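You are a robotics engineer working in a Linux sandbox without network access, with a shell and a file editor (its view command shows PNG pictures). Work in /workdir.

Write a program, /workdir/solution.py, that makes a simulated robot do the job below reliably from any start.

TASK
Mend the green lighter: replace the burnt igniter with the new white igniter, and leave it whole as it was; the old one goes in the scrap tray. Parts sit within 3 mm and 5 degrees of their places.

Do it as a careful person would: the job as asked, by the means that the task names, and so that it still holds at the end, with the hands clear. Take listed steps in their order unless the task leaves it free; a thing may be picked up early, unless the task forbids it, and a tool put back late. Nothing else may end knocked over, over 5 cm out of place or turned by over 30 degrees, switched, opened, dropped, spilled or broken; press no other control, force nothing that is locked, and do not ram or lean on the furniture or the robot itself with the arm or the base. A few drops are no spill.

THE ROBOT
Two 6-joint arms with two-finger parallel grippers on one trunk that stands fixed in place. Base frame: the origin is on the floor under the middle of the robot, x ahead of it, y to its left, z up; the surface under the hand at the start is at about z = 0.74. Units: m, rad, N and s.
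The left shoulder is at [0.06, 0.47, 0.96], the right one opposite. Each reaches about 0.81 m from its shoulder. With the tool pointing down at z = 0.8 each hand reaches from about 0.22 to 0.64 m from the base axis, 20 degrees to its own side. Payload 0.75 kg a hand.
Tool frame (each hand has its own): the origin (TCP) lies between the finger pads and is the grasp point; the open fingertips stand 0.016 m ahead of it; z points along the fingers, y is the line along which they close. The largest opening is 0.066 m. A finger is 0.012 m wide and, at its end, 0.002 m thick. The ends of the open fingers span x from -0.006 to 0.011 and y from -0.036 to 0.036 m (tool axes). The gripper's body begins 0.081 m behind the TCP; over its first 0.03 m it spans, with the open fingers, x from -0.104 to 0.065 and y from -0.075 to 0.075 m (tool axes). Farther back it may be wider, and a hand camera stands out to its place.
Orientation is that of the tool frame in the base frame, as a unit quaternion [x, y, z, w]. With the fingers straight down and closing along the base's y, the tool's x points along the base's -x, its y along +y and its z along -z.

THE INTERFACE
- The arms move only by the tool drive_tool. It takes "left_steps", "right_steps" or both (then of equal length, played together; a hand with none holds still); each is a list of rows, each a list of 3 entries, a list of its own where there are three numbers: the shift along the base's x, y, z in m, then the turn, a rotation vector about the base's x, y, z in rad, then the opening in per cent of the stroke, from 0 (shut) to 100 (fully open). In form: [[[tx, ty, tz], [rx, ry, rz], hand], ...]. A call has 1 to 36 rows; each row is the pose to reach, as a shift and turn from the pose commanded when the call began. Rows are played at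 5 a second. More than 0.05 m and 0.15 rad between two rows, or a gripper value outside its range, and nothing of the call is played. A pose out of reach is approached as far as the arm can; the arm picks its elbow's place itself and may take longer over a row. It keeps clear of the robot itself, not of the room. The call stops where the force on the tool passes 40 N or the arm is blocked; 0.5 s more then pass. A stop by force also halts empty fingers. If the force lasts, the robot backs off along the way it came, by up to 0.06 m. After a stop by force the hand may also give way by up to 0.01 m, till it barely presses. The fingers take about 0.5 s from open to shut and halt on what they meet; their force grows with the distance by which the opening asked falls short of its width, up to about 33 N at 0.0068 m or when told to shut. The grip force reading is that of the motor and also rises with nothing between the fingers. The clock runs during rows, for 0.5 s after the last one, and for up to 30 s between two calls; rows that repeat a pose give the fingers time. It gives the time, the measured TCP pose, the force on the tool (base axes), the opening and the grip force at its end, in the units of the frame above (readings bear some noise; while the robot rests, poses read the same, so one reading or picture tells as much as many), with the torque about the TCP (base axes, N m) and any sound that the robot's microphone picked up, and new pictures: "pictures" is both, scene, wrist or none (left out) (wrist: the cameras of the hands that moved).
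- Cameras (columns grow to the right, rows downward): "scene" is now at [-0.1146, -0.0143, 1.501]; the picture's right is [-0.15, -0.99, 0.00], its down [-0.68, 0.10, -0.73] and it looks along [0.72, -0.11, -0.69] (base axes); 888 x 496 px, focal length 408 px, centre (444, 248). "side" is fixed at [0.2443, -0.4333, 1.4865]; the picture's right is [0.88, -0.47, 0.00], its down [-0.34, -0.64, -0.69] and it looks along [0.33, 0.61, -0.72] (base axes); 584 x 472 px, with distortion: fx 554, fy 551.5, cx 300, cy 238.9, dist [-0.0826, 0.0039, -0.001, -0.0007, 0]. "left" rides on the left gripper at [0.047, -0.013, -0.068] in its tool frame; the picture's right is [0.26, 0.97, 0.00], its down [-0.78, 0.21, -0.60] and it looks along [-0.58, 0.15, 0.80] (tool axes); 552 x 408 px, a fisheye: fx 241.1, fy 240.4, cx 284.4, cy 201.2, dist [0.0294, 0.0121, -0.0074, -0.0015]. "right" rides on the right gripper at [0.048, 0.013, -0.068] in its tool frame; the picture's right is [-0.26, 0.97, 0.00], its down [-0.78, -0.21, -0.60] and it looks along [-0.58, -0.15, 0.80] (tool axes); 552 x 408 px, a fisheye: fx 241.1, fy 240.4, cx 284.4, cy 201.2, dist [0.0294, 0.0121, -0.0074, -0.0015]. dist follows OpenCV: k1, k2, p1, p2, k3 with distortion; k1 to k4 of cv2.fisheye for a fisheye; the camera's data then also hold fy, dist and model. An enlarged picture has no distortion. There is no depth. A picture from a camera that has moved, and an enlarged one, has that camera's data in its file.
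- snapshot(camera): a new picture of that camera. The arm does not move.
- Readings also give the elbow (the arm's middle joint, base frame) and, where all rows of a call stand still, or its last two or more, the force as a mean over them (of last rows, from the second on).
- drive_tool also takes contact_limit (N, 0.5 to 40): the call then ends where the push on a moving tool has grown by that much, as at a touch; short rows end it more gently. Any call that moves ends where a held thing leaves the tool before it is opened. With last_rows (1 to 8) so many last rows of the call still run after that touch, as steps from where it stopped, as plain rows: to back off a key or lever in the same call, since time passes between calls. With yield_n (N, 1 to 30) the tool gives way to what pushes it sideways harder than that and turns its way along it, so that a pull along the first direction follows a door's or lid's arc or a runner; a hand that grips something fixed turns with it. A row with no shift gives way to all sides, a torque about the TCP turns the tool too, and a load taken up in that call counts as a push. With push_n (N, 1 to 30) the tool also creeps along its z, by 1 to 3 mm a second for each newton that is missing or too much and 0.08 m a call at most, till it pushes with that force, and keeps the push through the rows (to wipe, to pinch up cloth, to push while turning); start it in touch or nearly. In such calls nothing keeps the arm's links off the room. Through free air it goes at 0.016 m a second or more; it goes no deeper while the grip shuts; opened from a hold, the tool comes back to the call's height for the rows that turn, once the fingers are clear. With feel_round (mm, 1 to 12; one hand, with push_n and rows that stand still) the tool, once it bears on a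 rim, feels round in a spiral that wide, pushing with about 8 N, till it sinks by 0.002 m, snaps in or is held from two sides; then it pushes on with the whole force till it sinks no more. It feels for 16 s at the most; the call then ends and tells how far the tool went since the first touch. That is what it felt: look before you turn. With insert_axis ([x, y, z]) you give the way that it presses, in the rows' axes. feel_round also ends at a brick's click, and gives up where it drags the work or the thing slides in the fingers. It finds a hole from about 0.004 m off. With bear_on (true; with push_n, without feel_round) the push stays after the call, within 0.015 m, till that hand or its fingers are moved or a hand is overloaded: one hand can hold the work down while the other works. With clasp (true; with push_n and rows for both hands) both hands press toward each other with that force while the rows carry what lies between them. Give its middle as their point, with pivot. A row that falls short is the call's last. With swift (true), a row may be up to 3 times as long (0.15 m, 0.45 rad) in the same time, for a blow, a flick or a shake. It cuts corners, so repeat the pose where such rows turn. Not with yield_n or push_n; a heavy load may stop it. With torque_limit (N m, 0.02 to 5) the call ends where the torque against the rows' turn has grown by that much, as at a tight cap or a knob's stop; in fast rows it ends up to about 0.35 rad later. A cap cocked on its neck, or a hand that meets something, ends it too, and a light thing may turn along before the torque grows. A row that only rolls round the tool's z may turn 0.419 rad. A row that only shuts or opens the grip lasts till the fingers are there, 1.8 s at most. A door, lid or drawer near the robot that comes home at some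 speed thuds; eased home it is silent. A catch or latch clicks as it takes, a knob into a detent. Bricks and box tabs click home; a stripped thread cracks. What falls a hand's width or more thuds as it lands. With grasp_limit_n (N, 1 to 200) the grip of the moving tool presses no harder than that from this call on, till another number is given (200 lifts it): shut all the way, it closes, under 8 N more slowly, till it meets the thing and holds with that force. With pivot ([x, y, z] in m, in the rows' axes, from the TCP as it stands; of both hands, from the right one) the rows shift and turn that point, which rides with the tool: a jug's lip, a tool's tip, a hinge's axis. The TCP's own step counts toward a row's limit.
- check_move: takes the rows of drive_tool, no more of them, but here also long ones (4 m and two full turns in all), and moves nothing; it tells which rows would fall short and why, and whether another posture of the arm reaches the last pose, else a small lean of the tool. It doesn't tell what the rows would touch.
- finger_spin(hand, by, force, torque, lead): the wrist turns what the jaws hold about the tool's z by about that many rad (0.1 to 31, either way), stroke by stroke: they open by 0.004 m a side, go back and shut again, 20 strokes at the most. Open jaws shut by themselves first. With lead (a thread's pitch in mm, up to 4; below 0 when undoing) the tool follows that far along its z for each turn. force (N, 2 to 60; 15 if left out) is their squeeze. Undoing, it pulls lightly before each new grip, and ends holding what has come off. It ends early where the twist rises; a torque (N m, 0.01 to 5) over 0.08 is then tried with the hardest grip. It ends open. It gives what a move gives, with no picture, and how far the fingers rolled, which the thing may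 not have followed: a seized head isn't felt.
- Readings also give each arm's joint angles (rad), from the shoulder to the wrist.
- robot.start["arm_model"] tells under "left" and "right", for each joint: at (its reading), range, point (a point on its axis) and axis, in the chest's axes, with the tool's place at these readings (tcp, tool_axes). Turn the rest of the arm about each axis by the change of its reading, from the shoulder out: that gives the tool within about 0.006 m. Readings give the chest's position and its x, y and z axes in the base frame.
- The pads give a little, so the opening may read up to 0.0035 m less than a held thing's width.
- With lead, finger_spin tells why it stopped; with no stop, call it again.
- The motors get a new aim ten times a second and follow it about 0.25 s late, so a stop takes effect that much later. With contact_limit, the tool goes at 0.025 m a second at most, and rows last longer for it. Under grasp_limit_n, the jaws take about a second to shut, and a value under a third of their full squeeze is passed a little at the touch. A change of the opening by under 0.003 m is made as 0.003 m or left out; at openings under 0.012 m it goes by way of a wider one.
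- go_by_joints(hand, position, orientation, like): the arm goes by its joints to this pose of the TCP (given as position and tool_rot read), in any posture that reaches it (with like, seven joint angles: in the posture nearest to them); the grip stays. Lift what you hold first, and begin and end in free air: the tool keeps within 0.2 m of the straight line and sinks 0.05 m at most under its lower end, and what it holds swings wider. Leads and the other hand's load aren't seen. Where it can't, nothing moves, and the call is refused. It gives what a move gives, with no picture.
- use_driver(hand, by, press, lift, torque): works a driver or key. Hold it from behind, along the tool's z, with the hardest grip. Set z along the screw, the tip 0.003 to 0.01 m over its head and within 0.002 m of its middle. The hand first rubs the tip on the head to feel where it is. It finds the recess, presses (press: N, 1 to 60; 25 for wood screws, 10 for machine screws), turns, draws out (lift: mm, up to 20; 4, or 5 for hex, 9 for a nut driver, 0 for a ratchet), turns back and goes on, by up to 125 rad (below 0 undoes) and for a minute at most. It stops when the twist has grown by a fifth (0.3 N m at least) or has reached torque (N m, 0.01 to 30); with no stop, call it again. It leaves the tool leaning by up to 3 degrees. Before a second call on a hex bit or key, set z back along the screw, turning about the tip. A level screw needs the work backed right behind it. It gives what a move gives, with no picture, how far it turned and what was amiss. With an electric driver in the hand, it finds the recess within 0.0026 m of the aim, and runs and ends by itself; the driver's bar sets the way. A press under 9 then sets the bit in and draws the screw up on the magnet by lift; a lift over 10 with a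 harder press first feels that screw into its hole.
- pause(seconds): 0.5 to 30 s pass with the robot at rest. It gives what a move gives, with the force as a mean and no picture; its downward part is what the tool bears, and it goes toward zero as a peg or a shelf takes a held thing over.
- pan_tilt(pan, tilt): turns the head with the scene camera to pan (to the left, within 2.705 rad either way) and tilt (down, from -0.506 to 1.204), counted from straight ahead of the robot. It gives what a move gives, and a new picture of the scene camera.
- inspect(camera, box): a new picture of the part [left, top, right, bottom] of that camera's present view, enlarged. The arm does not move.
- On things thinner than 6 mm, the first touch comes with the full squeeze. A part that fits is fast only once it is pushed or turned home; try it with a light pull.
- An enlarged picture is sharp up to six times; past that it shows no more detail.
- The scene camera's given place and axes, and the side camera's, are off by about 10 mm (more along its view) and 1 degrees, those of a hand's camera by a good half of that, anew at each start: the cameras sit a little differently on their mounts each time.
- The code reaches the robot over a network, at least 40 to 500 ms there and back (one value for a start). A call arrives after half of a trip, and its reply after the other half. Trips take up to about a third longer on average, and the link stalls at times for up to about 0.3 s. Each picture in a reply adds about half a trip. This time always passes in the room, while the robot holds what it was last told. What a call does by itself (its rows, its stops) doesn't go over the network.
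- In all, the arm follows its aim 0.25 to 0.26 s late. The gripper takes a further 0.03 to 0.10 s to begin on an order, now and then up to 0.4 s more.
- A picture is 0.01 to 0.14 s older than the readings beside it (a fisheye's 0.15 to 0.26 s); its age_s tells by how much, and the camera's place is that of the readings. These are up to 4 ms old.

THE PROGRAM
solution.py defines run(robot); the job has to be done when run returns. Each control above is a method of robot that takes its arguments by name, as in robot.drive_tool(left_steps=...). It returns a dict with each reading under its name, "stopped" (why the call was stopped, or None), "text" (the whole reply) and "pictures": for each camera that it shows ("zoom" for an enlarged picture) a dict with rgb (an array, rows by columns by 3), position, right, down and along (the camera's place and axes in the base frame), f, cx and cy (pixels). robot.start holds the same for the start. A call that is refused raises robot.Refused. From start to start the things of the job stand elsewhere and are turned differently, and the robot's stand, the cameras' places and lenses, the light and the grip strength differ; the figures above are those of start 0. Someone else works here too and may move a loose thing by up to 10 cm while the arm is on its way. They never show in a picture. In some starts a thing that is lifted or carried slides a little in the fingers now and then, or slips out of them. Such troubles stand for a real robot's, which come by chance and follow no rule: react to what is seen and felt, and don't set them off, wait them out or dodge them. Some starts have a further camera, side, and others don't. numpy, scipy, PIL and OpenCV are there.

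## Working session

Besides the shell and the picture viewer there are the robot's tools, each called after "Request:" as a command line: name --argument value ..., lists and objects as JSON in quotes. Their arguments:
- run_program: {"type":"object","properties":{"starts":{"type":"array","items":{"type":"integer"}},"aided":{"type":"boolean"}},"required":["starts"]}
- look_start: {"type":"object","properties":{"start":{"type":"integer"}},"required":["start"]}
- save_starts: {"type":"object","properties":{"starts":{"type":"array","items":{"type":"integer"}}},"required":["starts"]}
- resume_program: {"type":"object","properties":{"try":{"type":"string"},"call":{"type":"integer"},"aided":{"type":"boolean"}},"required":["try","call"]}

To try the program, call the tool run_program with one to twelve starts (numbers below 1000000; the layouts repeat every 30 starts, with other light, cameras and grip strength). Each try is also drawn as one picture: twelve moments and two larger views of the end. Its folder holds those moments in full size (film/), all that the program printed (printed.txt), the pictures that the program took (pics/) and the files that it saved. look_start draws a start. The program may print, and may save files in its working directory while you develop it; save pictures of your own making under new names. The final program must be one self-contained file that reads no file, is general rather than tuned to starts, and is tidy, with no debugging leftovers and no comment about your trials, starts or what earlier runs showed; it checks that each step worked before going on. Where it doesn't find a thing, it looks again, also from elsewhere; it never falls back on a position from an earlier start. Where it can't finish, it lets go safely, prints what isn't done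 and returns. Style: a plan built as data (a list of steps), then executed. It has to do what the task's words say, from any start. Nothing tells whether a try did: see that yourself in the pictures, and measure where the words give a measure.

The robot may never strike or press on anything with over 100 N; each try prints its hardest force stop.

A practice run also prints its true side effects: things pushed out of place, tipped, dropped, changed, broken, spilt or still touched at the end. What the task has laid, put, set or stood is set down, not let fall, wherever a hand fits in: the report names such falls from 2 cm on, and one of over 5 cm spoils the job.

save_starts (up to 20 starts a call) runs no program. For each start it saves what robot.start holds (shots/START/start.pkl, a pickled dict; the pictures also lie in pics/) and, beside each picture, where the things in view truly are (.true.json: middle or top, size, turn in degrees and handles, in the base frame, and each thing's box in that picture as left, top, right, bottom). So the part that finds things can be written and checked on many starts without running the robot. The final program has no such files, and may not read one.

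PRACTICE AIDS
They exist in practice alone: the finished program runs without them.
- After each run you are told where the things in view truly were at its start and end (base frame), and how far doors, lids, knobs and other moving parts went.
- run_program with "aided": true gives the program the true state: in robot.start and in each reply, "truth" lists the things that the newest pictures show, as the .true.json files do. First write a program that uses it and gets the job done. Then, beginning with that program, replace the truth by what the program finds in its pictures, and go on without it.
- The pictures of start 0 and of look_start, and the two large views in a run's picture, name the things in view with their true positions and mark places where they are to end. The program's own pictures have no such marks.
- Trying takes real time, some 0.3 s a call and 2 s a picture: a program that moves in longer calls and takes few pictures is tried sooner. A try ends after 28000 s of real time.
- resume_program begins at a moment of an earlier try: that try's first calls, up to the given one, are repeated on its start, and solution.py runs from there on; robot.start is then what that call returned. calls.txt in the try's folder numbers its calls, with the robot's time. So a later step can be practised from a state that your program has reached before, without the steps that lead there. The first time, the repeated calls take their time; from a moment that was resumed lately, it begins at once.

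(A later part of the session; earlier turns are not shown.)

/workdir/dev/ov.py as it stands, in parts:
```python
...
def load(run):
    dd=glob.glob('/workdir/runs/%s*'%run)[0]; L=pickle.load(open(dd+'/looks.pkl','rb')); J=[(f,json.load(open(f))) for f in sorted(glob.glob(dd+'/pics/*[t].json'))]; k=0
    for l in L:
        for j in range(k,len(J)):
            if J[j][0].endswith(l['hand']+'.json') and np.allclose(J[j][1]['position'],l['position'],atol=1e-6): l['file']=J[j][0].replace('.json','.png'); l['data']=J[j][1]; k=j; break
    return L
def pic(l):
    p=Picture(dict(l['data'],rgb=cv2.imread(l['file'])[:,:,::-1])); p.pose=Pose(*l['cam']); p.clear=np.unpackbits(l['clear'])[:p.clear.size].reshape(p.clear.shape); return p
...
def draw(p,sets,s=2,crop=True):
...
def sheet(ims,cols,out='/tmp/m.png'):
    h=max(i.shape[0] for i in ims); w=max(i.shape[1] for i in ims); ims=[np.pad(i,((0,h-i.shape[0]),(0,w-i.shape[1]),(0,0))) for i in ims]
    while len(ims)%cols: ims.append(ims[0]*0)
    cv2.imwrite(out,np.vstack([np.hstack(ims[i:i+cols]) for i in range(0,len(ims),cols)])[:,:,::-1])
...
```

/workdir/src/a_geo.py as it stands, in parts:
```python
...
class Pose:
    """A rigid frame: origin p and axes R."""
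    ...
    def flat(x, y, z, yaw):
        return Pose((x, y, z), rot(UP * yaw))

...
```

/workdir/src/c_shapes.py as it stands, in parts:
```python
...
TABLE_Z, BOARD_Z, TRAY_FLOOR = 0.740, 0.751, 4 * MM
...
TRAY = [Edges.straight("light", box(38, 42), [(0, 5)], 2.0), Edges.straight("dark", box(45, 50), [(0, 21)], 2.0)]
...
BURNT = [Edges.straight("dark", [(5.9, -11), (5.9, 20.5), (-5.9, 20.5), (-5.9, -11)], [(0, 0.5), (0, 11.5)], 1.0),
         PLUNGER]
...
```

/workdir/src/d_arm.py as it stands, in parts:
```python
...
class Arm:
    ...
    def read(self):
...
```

```bash
cd /workdir; sed -n '/=== 4/,$p' runs/039_start0/log.txt | grep -v "board r" | cut -c1-175 | awk 'NR<=4 || (NR>20 && NR<=112)' | grep -v "^    fit.*ok 0.[89]" | cut -c1-150; python3 dev/ov.py 039_start0 3 2 32f 37f 40f
```

```text
=== 4 put the cover aside (call 128)
  #129 t165 R n11 tip[332.7 -306.3 909.2] F[8 4 -2] w29.6  e[15 27 -34 -46 40 36] miss [2.7 -6.3 9.2 0.5 -0.4 -1.2] 
  #130 t166 L n2 tip[369.6 -23.0 799.0] F[0 2 -6] w49.8  e[-8 -39 -4 38 -14 -36] miss [0.3 -0.9 0.2 -0.1 0.0 0.0] touch
  #131 t167 L n2 tip[369.6 -23.2 807.2] F[2 -5 -6] w49.8  e[-8 -38 -3 34 -10 -32] miss [0.3 -1.2 0.5 -0.3 -0.0 0.1] touch
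  #146 t188 R n3 tip[365.6 -12.0 805.4] F[-1 0 -6] w29.6  e[-15 4 -85 16 96 -9] miss [0.4 0.1 -1.1 0.2 -0.2 0.2] 
  #148 t190 R n3 tip[364.1 -13.3 781.3] F[-1 -1 4] w40.7  e[-13 45 -75 -1 90 2] miss [-1.2 -0.6 -1.3 0.3 0.5 -0.1] 
  #150 t191 R n2 tip[366.4 -12.4 770.8] F[2 1 4] w40.7  e[-6 48 -77 -8 93 6] miss [1.4 0.4 1.3 0.4 -0.1 -0.1] 
  #151 t192 R n2 tip[364.9 -12.4 761.9] F[2 2 4] w40.7  e[-6 51 -83 -11 98 11] miss [-0.1 0.4 1.3 0.5 -0.1 -0.2] 
  #152 t193 R n2 tip[363.1 -14.2 755.5] F[-3 -6 4] w40.7  e[-6 50 -94 -17 98 17] miss [-1.9 -1.4 -1.0 -0.0 0.4 -0.0] 
  #154 t195 R n5 tip[363.6 -13.7 755.8] F[-6 -8 3] w29.8  e[-8 49 -91 -8 98 9]
  #156 t196 R n2 tip[364.6 -13.9 758.8] F[0 0 -6] w29.8  e[-8 3 -87 -5 97 8] miss [1.0 -0.2 -0.9 -0.2 -0.1 -0.0] touch
  #157 t197 R n2 tip[363.8 -14.5 765.7] F[6 8 -7] w29.8  e[-8 3 -74 -5 99 7] miss [0.2 -0.8 -2.1 -0.3 -0.0 -0.1] touch
  #158 t198 R n3 tip[365.0 -14.2 793.2] F[-1 -2 -6] w29.8  e[-8 0 -76 10 84 -5] miss [1.4 -0.5 -1.0 -0.8 -0.0 0.0] 
  #159 t200 R n5 tip[295.2 -54.5 799.2] F[7 8 -4] w29.8  e[-9 4 -53 0 78 -8] miss [1.1 5.8 5.3 0.8 0.2 -0.2] 
  #161 t201 R n3 tip[291.7 -60.4 760.5] F[0 2 4] w29.8  e[-15 44 -65 -40 87 36] miss [-2.4 -0.1 -2.4 0.5 0.2 0.4] 
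  #162 t202 R n2 tip[294.3 -60.6 753.8] F[-5 -5 4] w29.8  e[-15 45 -75 -35 83 35] miss [0.2 -0.3 -0.1 -0.1 -0.1 0.1] 
  #163 t203 R n2 tip[295.4 -59.6 749.2] F[-5 -6 7] w29.8  e[-15 48 -72 -29 84 26] miss [1.4 0.8 1.8 0.2 -0.2 -0.1] touch
  #164 t205 R n5 tip[295.2 -60.2 746.7] F[-4 -5 4] w40.7  e[-14 42 -71 -29 84 27]
  #165 t206 R n2 tip[296.0 -59.9 759.5] F[1 3 -5] w40.7  e[-15 3 -71 -29 88 23] miss [0.8 0.2 0.7 -0.1 -0.1 -0.3] touch
  #166 t207 R n3 tip[299.4 -61.9 794.8] F[-1 0 -6] w40.7  e[-14 5 -69 10 85 -13] miss [4.2 -1.7 1.8 -0.8 -0.7 -0.6] 
   TRUTH white ign [485 285 757] y-90 t0 | red trigg [300 -60 747] y-89 t0 | green cas [358 242 746] y-90 t0 | nose coll [355 -158 752] y-1 t90 | scra
=== 6 put the burnt igniter in the scrap tray (call 167)
  #168 t209 R n6 tip[368.7 12.1 799.4] F[-7 -10 2] w40.7  e[-15 48 -93 17 98 -8] miss [-1.1 -5.8 -6.5 -0.9 -0.3 0.1] 
    seek lighter 0.81 [361.4 -42.0 740.0][0.0 0.0 -1.3]
  #170 t212 R n2 tip[368.1 18.9 781.8] F[-5 -8 3] w21.8  e[-7 50 -96 10 95 -4] miss [-1.5 -0.0 -0.0 0.2 0.2 0.1] 
  #172 t213 R n2 tip[368.1 19.3 769.1] F[-4 -6 4] w21.8  e[-6 51 -97 1 94 6] miss [-1.2 0.0 0.3 0.2 0.3 0.2] 
  #173 t214 R n2 tip[368.1 19.3 758.8] F[-4 -8 4] w21.8  e[-11 49 -95 13 95 -10] miss [-1.1 0.0 -1.0 -0.3 -0.0 -0.2] 
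  #174 t215 R n2 tip[368.4 18.7 755.0] F[-6 -9 5] w21.8  e[-18 49 -94 22 91 -16] miss [-0.8 -0.5 -0.9 -0.4 -0.0 0.0] 
  #176 t217 R n5 tip[369.5 20.1 755.6] F[-3 -4 4] w10.7  e[-15 48 -93 6 95 -7]
    fit[82] #177 R burnt igniter(held) r4 ok 0.70 n40 chi1 d[0.3 0.5 -0.2 -0.2 0.4 -0.0] tipd[0.0 0.0 0.0] [369.5 20.4 748.8][-0.2 0.4 -2.7]
  #178 t218 R n2 tip[370.4 19.9 757.3] F[1 1 -5] w10.7  e[-14 1 -89 15 99 -14] miss [0.9 -0.2 -2.3 -0.1 0.1 -0.4] touch
  #179 t219 R n2 tip[369.5 18.5 765.5] F[4 5 -6] w10.7  e[-14 4 -81 17 95 -14] miss [-0.1 -1.5 -2.1 -0.4 0.2 -0.3] touch
  #180 t220 R n3 tip[370.3 20.9 790.5] F[2 2 -4] w10.7  e[-11 2 -89 21 98 -13] miss [0.7 0.8 -1.3 -0.2 -0.3 0.0] 
  #181 t223 R n9 tip[491.0 -132.2 807.1] F[-10 -5 1] w10.7  e[-1 52 -98 -41 95 42] miss [1.8 1.4 5.3 2.5 0.2 0.2] 
    seek scrap tray 0.39 None
  #183 t226 R n5 tip[468.0 -135.0 884.6] F[11 6 -2] w10.7  e[6 8 -68 -24 82 28] miss [2.8 -1.4 2.8 -0.7 -0.2 -0.2] 
    seek scrap tray 0.29 None
  #185 t229 R n5 tip[442.8 -134.2 965.8] F[1 0 -6] w10.7  e[2 11 -75 -4 78 11] miss [1.7 -0.6 4.0 -0.7 -0.6 -0.3] 
    seek scrap tray 0.40 None
  #187 t233 R n10 tip[333.9 -295.2 914.4] F[5 3 -2] w10.7  e[11 27 -41 -41 40 33] miss [3.9 4.8 14.4 2.5 -0.4 0.0] 
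    seek scrap tray 0.70 [474.1 -130.3 751.0][-0.0 -0.0 -180.0]
  #189 t241 R n11 tip[465.1 -135.7 782.5] F[-9 -5 3] w10.7  e[4 53 -97 -50 96 58] miss [-9.1 -1.0 -19.3 -0.9 -0.2 0.5] 
    seek scrap tray 0.44 None
  #191 t244 R n6 tip[453.0 -137.7 884.0] F[0 -1 -6] w10.7  e[3 12 -84 -18 86 25] miss [2.8 -3.0 2.2 -1.2 -0.3 -0.7] 
    seek scrap tray 0.35 None
  #193 t248 R n5 tip[427.9 -135.2 965.1] F[2 0 -5] w10.7  e[1 12 -74 -4 78 13] miss [1.7 -0.6 3.3 -0.5 -0.4 -0.1] 
    seek scrap tray 0.46 [487.3 -134.7 751.0][-0.0 -0.0 -91.9]
    fit[90] #194 R scrap tray r4 NO 0.52 n103 chi1 d[-0.0 0.0 0.0 -0.0 0.0 -0.0] tipd[0.0 0.0 0.0] 
    fit[91] #194 R scrap tray r11 NO 0.52 n102 chi0 d[-0.0 0.0 0.0 -0.0 0.0 -0.0] tipd[0.0 0.0 0.0] 
    fit[92] #194 R scrap tray r24 NO 0.38 n73 chi1 d[-0.0 0.0 0.0 -0.0 0.0 -0.0] tipd[0.0 0.0 0.0] 
   TRUTH white ign [485 285 757] y-90 t0 | red trigg [300 -60 747] y-89 t0 | green cas [358 242 746] y-90 t0 | nose coll [355 -158 752] y-1 t90 | scra
!!! TROUBLE the scrap tray can't be made out
  #195 t250 R n2 tip[428.3 -134.7 969.5] F[0 1 -6] w10.7  e[1 10 -72 -6 75 14] miss [0.4 0.5 0.9 0.0 0.1 0.1] touch
  #196 t251 R n2 tip[428.3 -134.7 977.3] F[1 0 -6] w10.7  e[1 10 -73 -6 76 15] miss [0.3 0.6 0.6 0.0 0.1 0.1] touch
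  #197 t254 R n10 tip[424.0 -131.8 789.0] F[2 1 4] w10.7  e[0 48 -68 -42 76 44] miss [-4.0 3.4 -2.8 1.0 0.7 0.3] 
  #198 t256 R n7 tip[291.8 -121.8 798.8] F[7 6 -5] w10.7  e[-9 12 -51 -46 69 45] miss [0.2 8.5 7.0 1.0 -0.4 0.5] 
  #199 t257 R n3 tip[289.0 -128.0 759.1] F[1 1 4] w10.7  e[-14 48 -59 -125 67 117] miss [-2.6 2.3 -1.7 1.1 0.5 -0.0] 
  #200 t258 R n2 tip[292.1 -129.1 751.5] F[-4 -5 4] w10.7  e[-9 46 -71 -134 71 124] miss [0.6 1.2 -0.2 0.1 -0.2 -0.1] 
  #201 t259 R n2 tip[291.9 -129.1 745.6] F[-4 -5 5] w10.7  e[-15 46 -68 -132 67 126] miss [0.3 1.2 0.4 0.2 -0.0 0.2] touch
  #202 t260 R n2 tip[292.6 -127.7 745.0] F[1 1 8] w10.7  e[-15 50 -55 -151 68 137] miss [1.1 2.6 2.2 0.6 -0.1 -0.2] touch
  #203 t262 R n5 tip[290.7 -129.5 743.1] F[1 1 4] w21.8  e[-14 48 -64 -182 70 174]
  #204 t263 R n2 tip[291.6 -128.5 756.5] F[4 6 -6] w21.8  e[-14 6 -55 -134 74 126] miss [0.9 1.1 1.4 0.2 -0.2 0.1] touch
  #205 t264 R n3 tip[296.6 -132.5 795.4] F[-1 0 -6] w21.8  e[-12 12 -64 -53 79 47] miss [5.9 -3.0 2.4 -1.1 -1.0 -0.6] 
=== 6 put the burnt igniter in the scrap tray (call 205)
  #206 t265 R n2 tip[292.5 -129.6 794.0] F[-4 -7 2] w21.8  e[-9 49 -65 -44 80 36] miss [-0.1 -1.3 -2.8 -0.5 0.2 -0.2] 
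    seek burnt igniter 0.65 [345.4 -79.1 740.0][0.0 0.0 175.8]
    fit[94] #207 R burnt igniter r4 NO 0.34 n35 chi0 d[0.0 -0.0 0.0 0.0 -0.0 0.0] tipd[0.0 0.0 0.0] 
    fit[95] #207 R burnt igniter r11 NO 0.31 n32 chi2 d[0.0 -0.0 0.0 0.0 -0.0 0.0] tipd[0.0 0.0 0.0] 
    fit[96] #207 R burnt igniter r24 NO 0.30 n31 chi1 d[0.0 -0.0 0.0 0.0 -0.0 0.0] tipd[0.0 0.0 0.0] 
  #208 t267 R n5 tip[274.2 -131.8 879.2] F[1 0 -6] w21.8  e[-12 14 -52 26 68 -31] miss [5.6 -3.6 2.4 -1.6 -1.2 -0.9] 
    seek burnt igniter 0.61 [417.4 -55.9 740.0][0.0 0.0 175.8]
    fit[98] #209 R burnt igniter r4 NO 0.27 n28 chi1 d[-0.0 0.0 0.0 -0.0 0.0 0.0] tipd[0.0 0.0 0.0] 
    fit[99] #209 R burnt igniter r11 NO 0.31 n32 chi2 d[-0.0 0.0 0.0 -0.0 0.0 0.0] tipd[0.0 0.0 0.0] 
    fit[100] #209 R burnt igniter r24 NO 0.35 n36 chi1 d[-0.0 0.0 0.0 -0.0 0.0 0.0] tipd[0.0 0.0 0.0] 
  #210 t270 R n5 tip[245.5 -127.7 960.6] F[1 0 -6] w21.8  e[-14 16 -41 34 56 -35] miss [0.9 0.5 3.8 -0.2 -0.3 0.2] 
    seek burnt igniter 0.58 [365.4 -76.7 740.0][0.0 0.0 175.8]
    fit[102] #211 R burnt igniter r4 NO 0.45 n46 chi0 d[-0.0 -0.0 0.0 -0.0 0.0 0.0] tipd[0.0 0.0 0.0] 
    fit[103] #211 R burnt igniter r11 NO 0.45 n46 chi0 d[-0.0 -0.0 0.0 -0.0 0.0 0.0] tipd[0.0 0.0 0.0] 
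    fit[104] #211 R burnt igniter r24 NO 0.45 n46 chi0 d[-0.0 -0.0 0.0 -0.0 0.0 0.0] tipd[0.0 0.0 0.0] 
  #212 t273 R n10 tip[328.7 -297.8 903.6] F[-1 1 3] w21.8  e[12 58 -37 -35 36 36] miss [-1.3 2.2 3.6 3.3 0.6 0.2] 
    seek burnt igniter 0.89 [786.5 -9.8 740.0][-0.0 -0.0 -168.2]
   TRUTH white ign [485 285 757] y-90 t0 | red trigg [300 -60 747] y-89 t0 | green cas [358 242 746] y-90 t0 | nose coll [355 -158 752] y-1 t90 | scra
!!! TROUBLE the burnt igniter is out of reach
```

View /tmp/m.png

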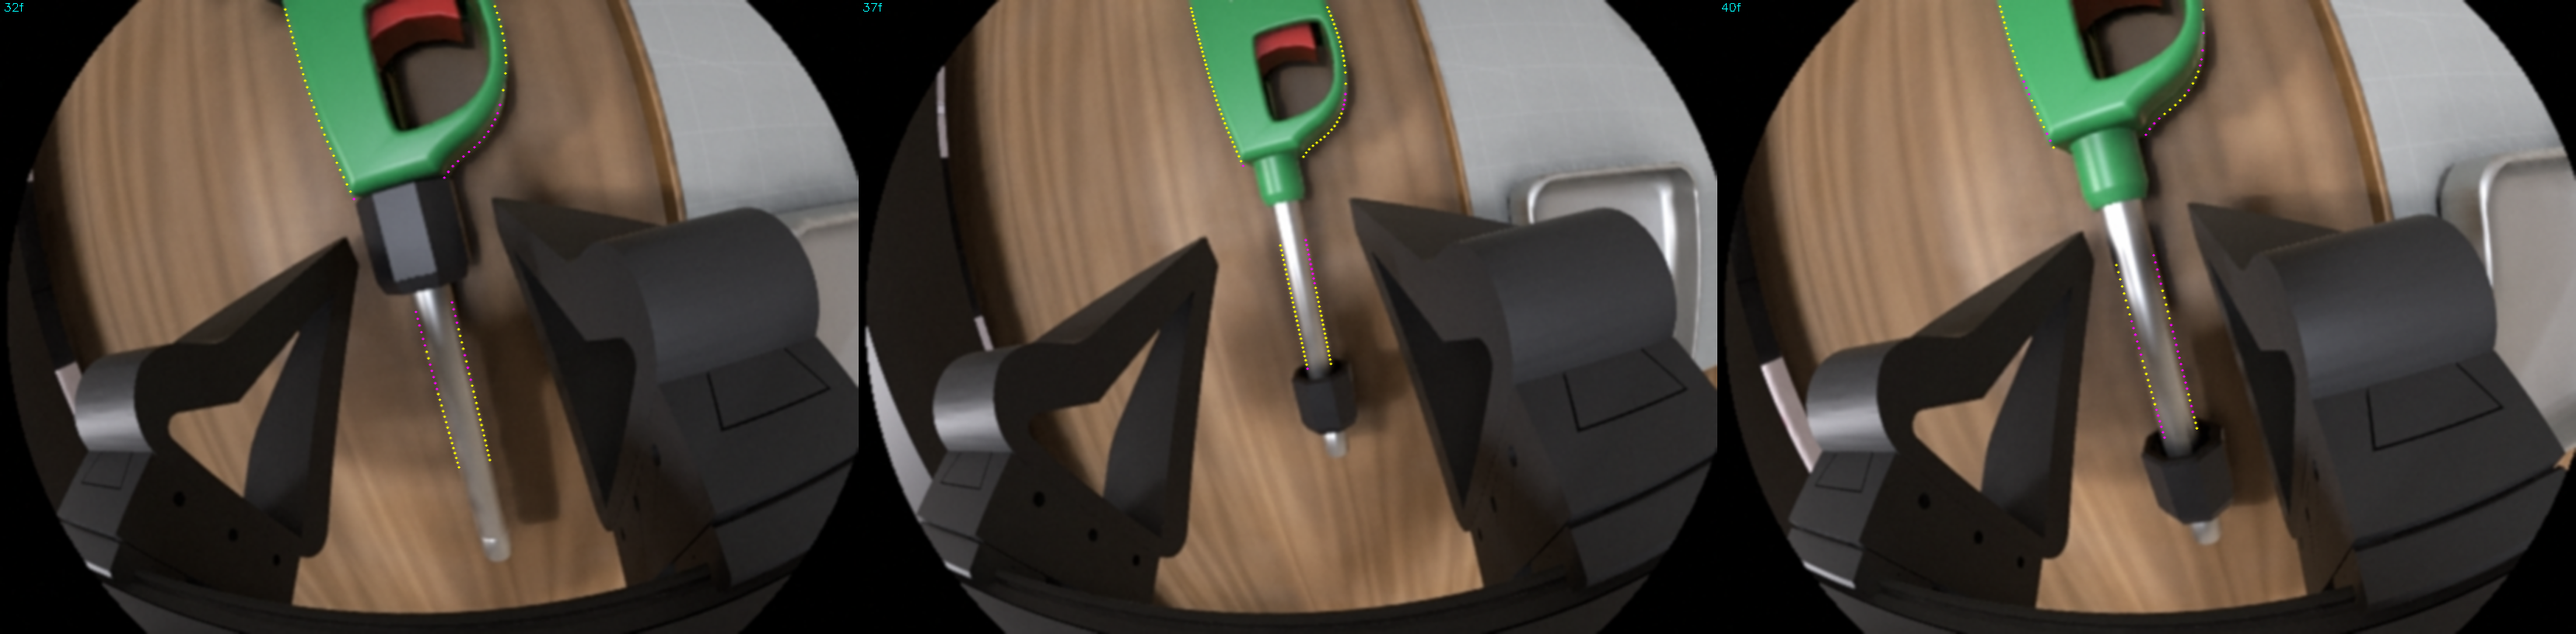

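```bash
cd /workdir; ls runs/039_start0/pics | grep png | tail -14 | tr '\n' ' '; grep -n "fit\[8[2-9]\]" runs/039_start0/log.txt | cut -c1-80; python3 - <<'E'
exec(open('dev/ov.py').read())
L=load('039_start0')
tray=Pose.flat(.485,-.135,BOARD_Z,0)
ims=[draw(pic(L[82]),[(BURNT,Pose(*L[82]['pose']))],3)]
for i in (84,85,87): ims.append(draw(pic(L[i]),[(TRAY,tray)],3))
ims.append(draw(pic(L[94]),[(BURNT,Pose.flat(.299,-.124,.74,0))],3))
ims.append(draw(pic(L[98]),[(BURNT,Pose.flat(.299,-.124,.74,0))],3))
sheet(ims,3)
E
```

```text
199_right.png 203_right.png 205_right.png 211_right.png 213_right.png 215_right.png 217_scene.png 219_right.png 221_right.png 224_right.png 238_right.png 240_right.png 242_right.png 244_scene.png 249:    fit[82] #177 R burnt igniter(held) r4 ok 0.70 n40 chi1 d[0.3 0.5 -0.2 -0
250:    fit[83] #177 R board r6 NO 0.38 n14 chi1 d[0.0 0.0 0.0 0.0 -0.0 -0.0] ti
255:    fit[84] #182 R board r11 ok 1.00 n53 chi3 d[2.1 -1.6 0.2 -0.0 -0.3 0.0] 
258:    fit[85] #184 R board r11 ok 1.00 n74 chi1 d[-0.7 -0.1 0.4 0.0 0.0 0.0] t
261:    fit[86] #186 R board r11 ok 1.00 n76 chi1 d[-0.7 0.5 0.9 0.1 0.0 0.1] ti
266:    fit[87] #190 R board r11 ok 1.00 n27 chi1 d[1.2 -0.3 0.3 0.0 0.0 -0.1] t
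269:    fit[88] #192 R board r11 ok 1.00 n65 chi1 d[-1.0 -0.2 -0.3 -0.0 0.1 0.1]
272:    fit[89] #194 R board r11 ok 1.00 n87 chi0 d[-0.0 0.2 0.6 0.0 -0.0 0.0] t
```

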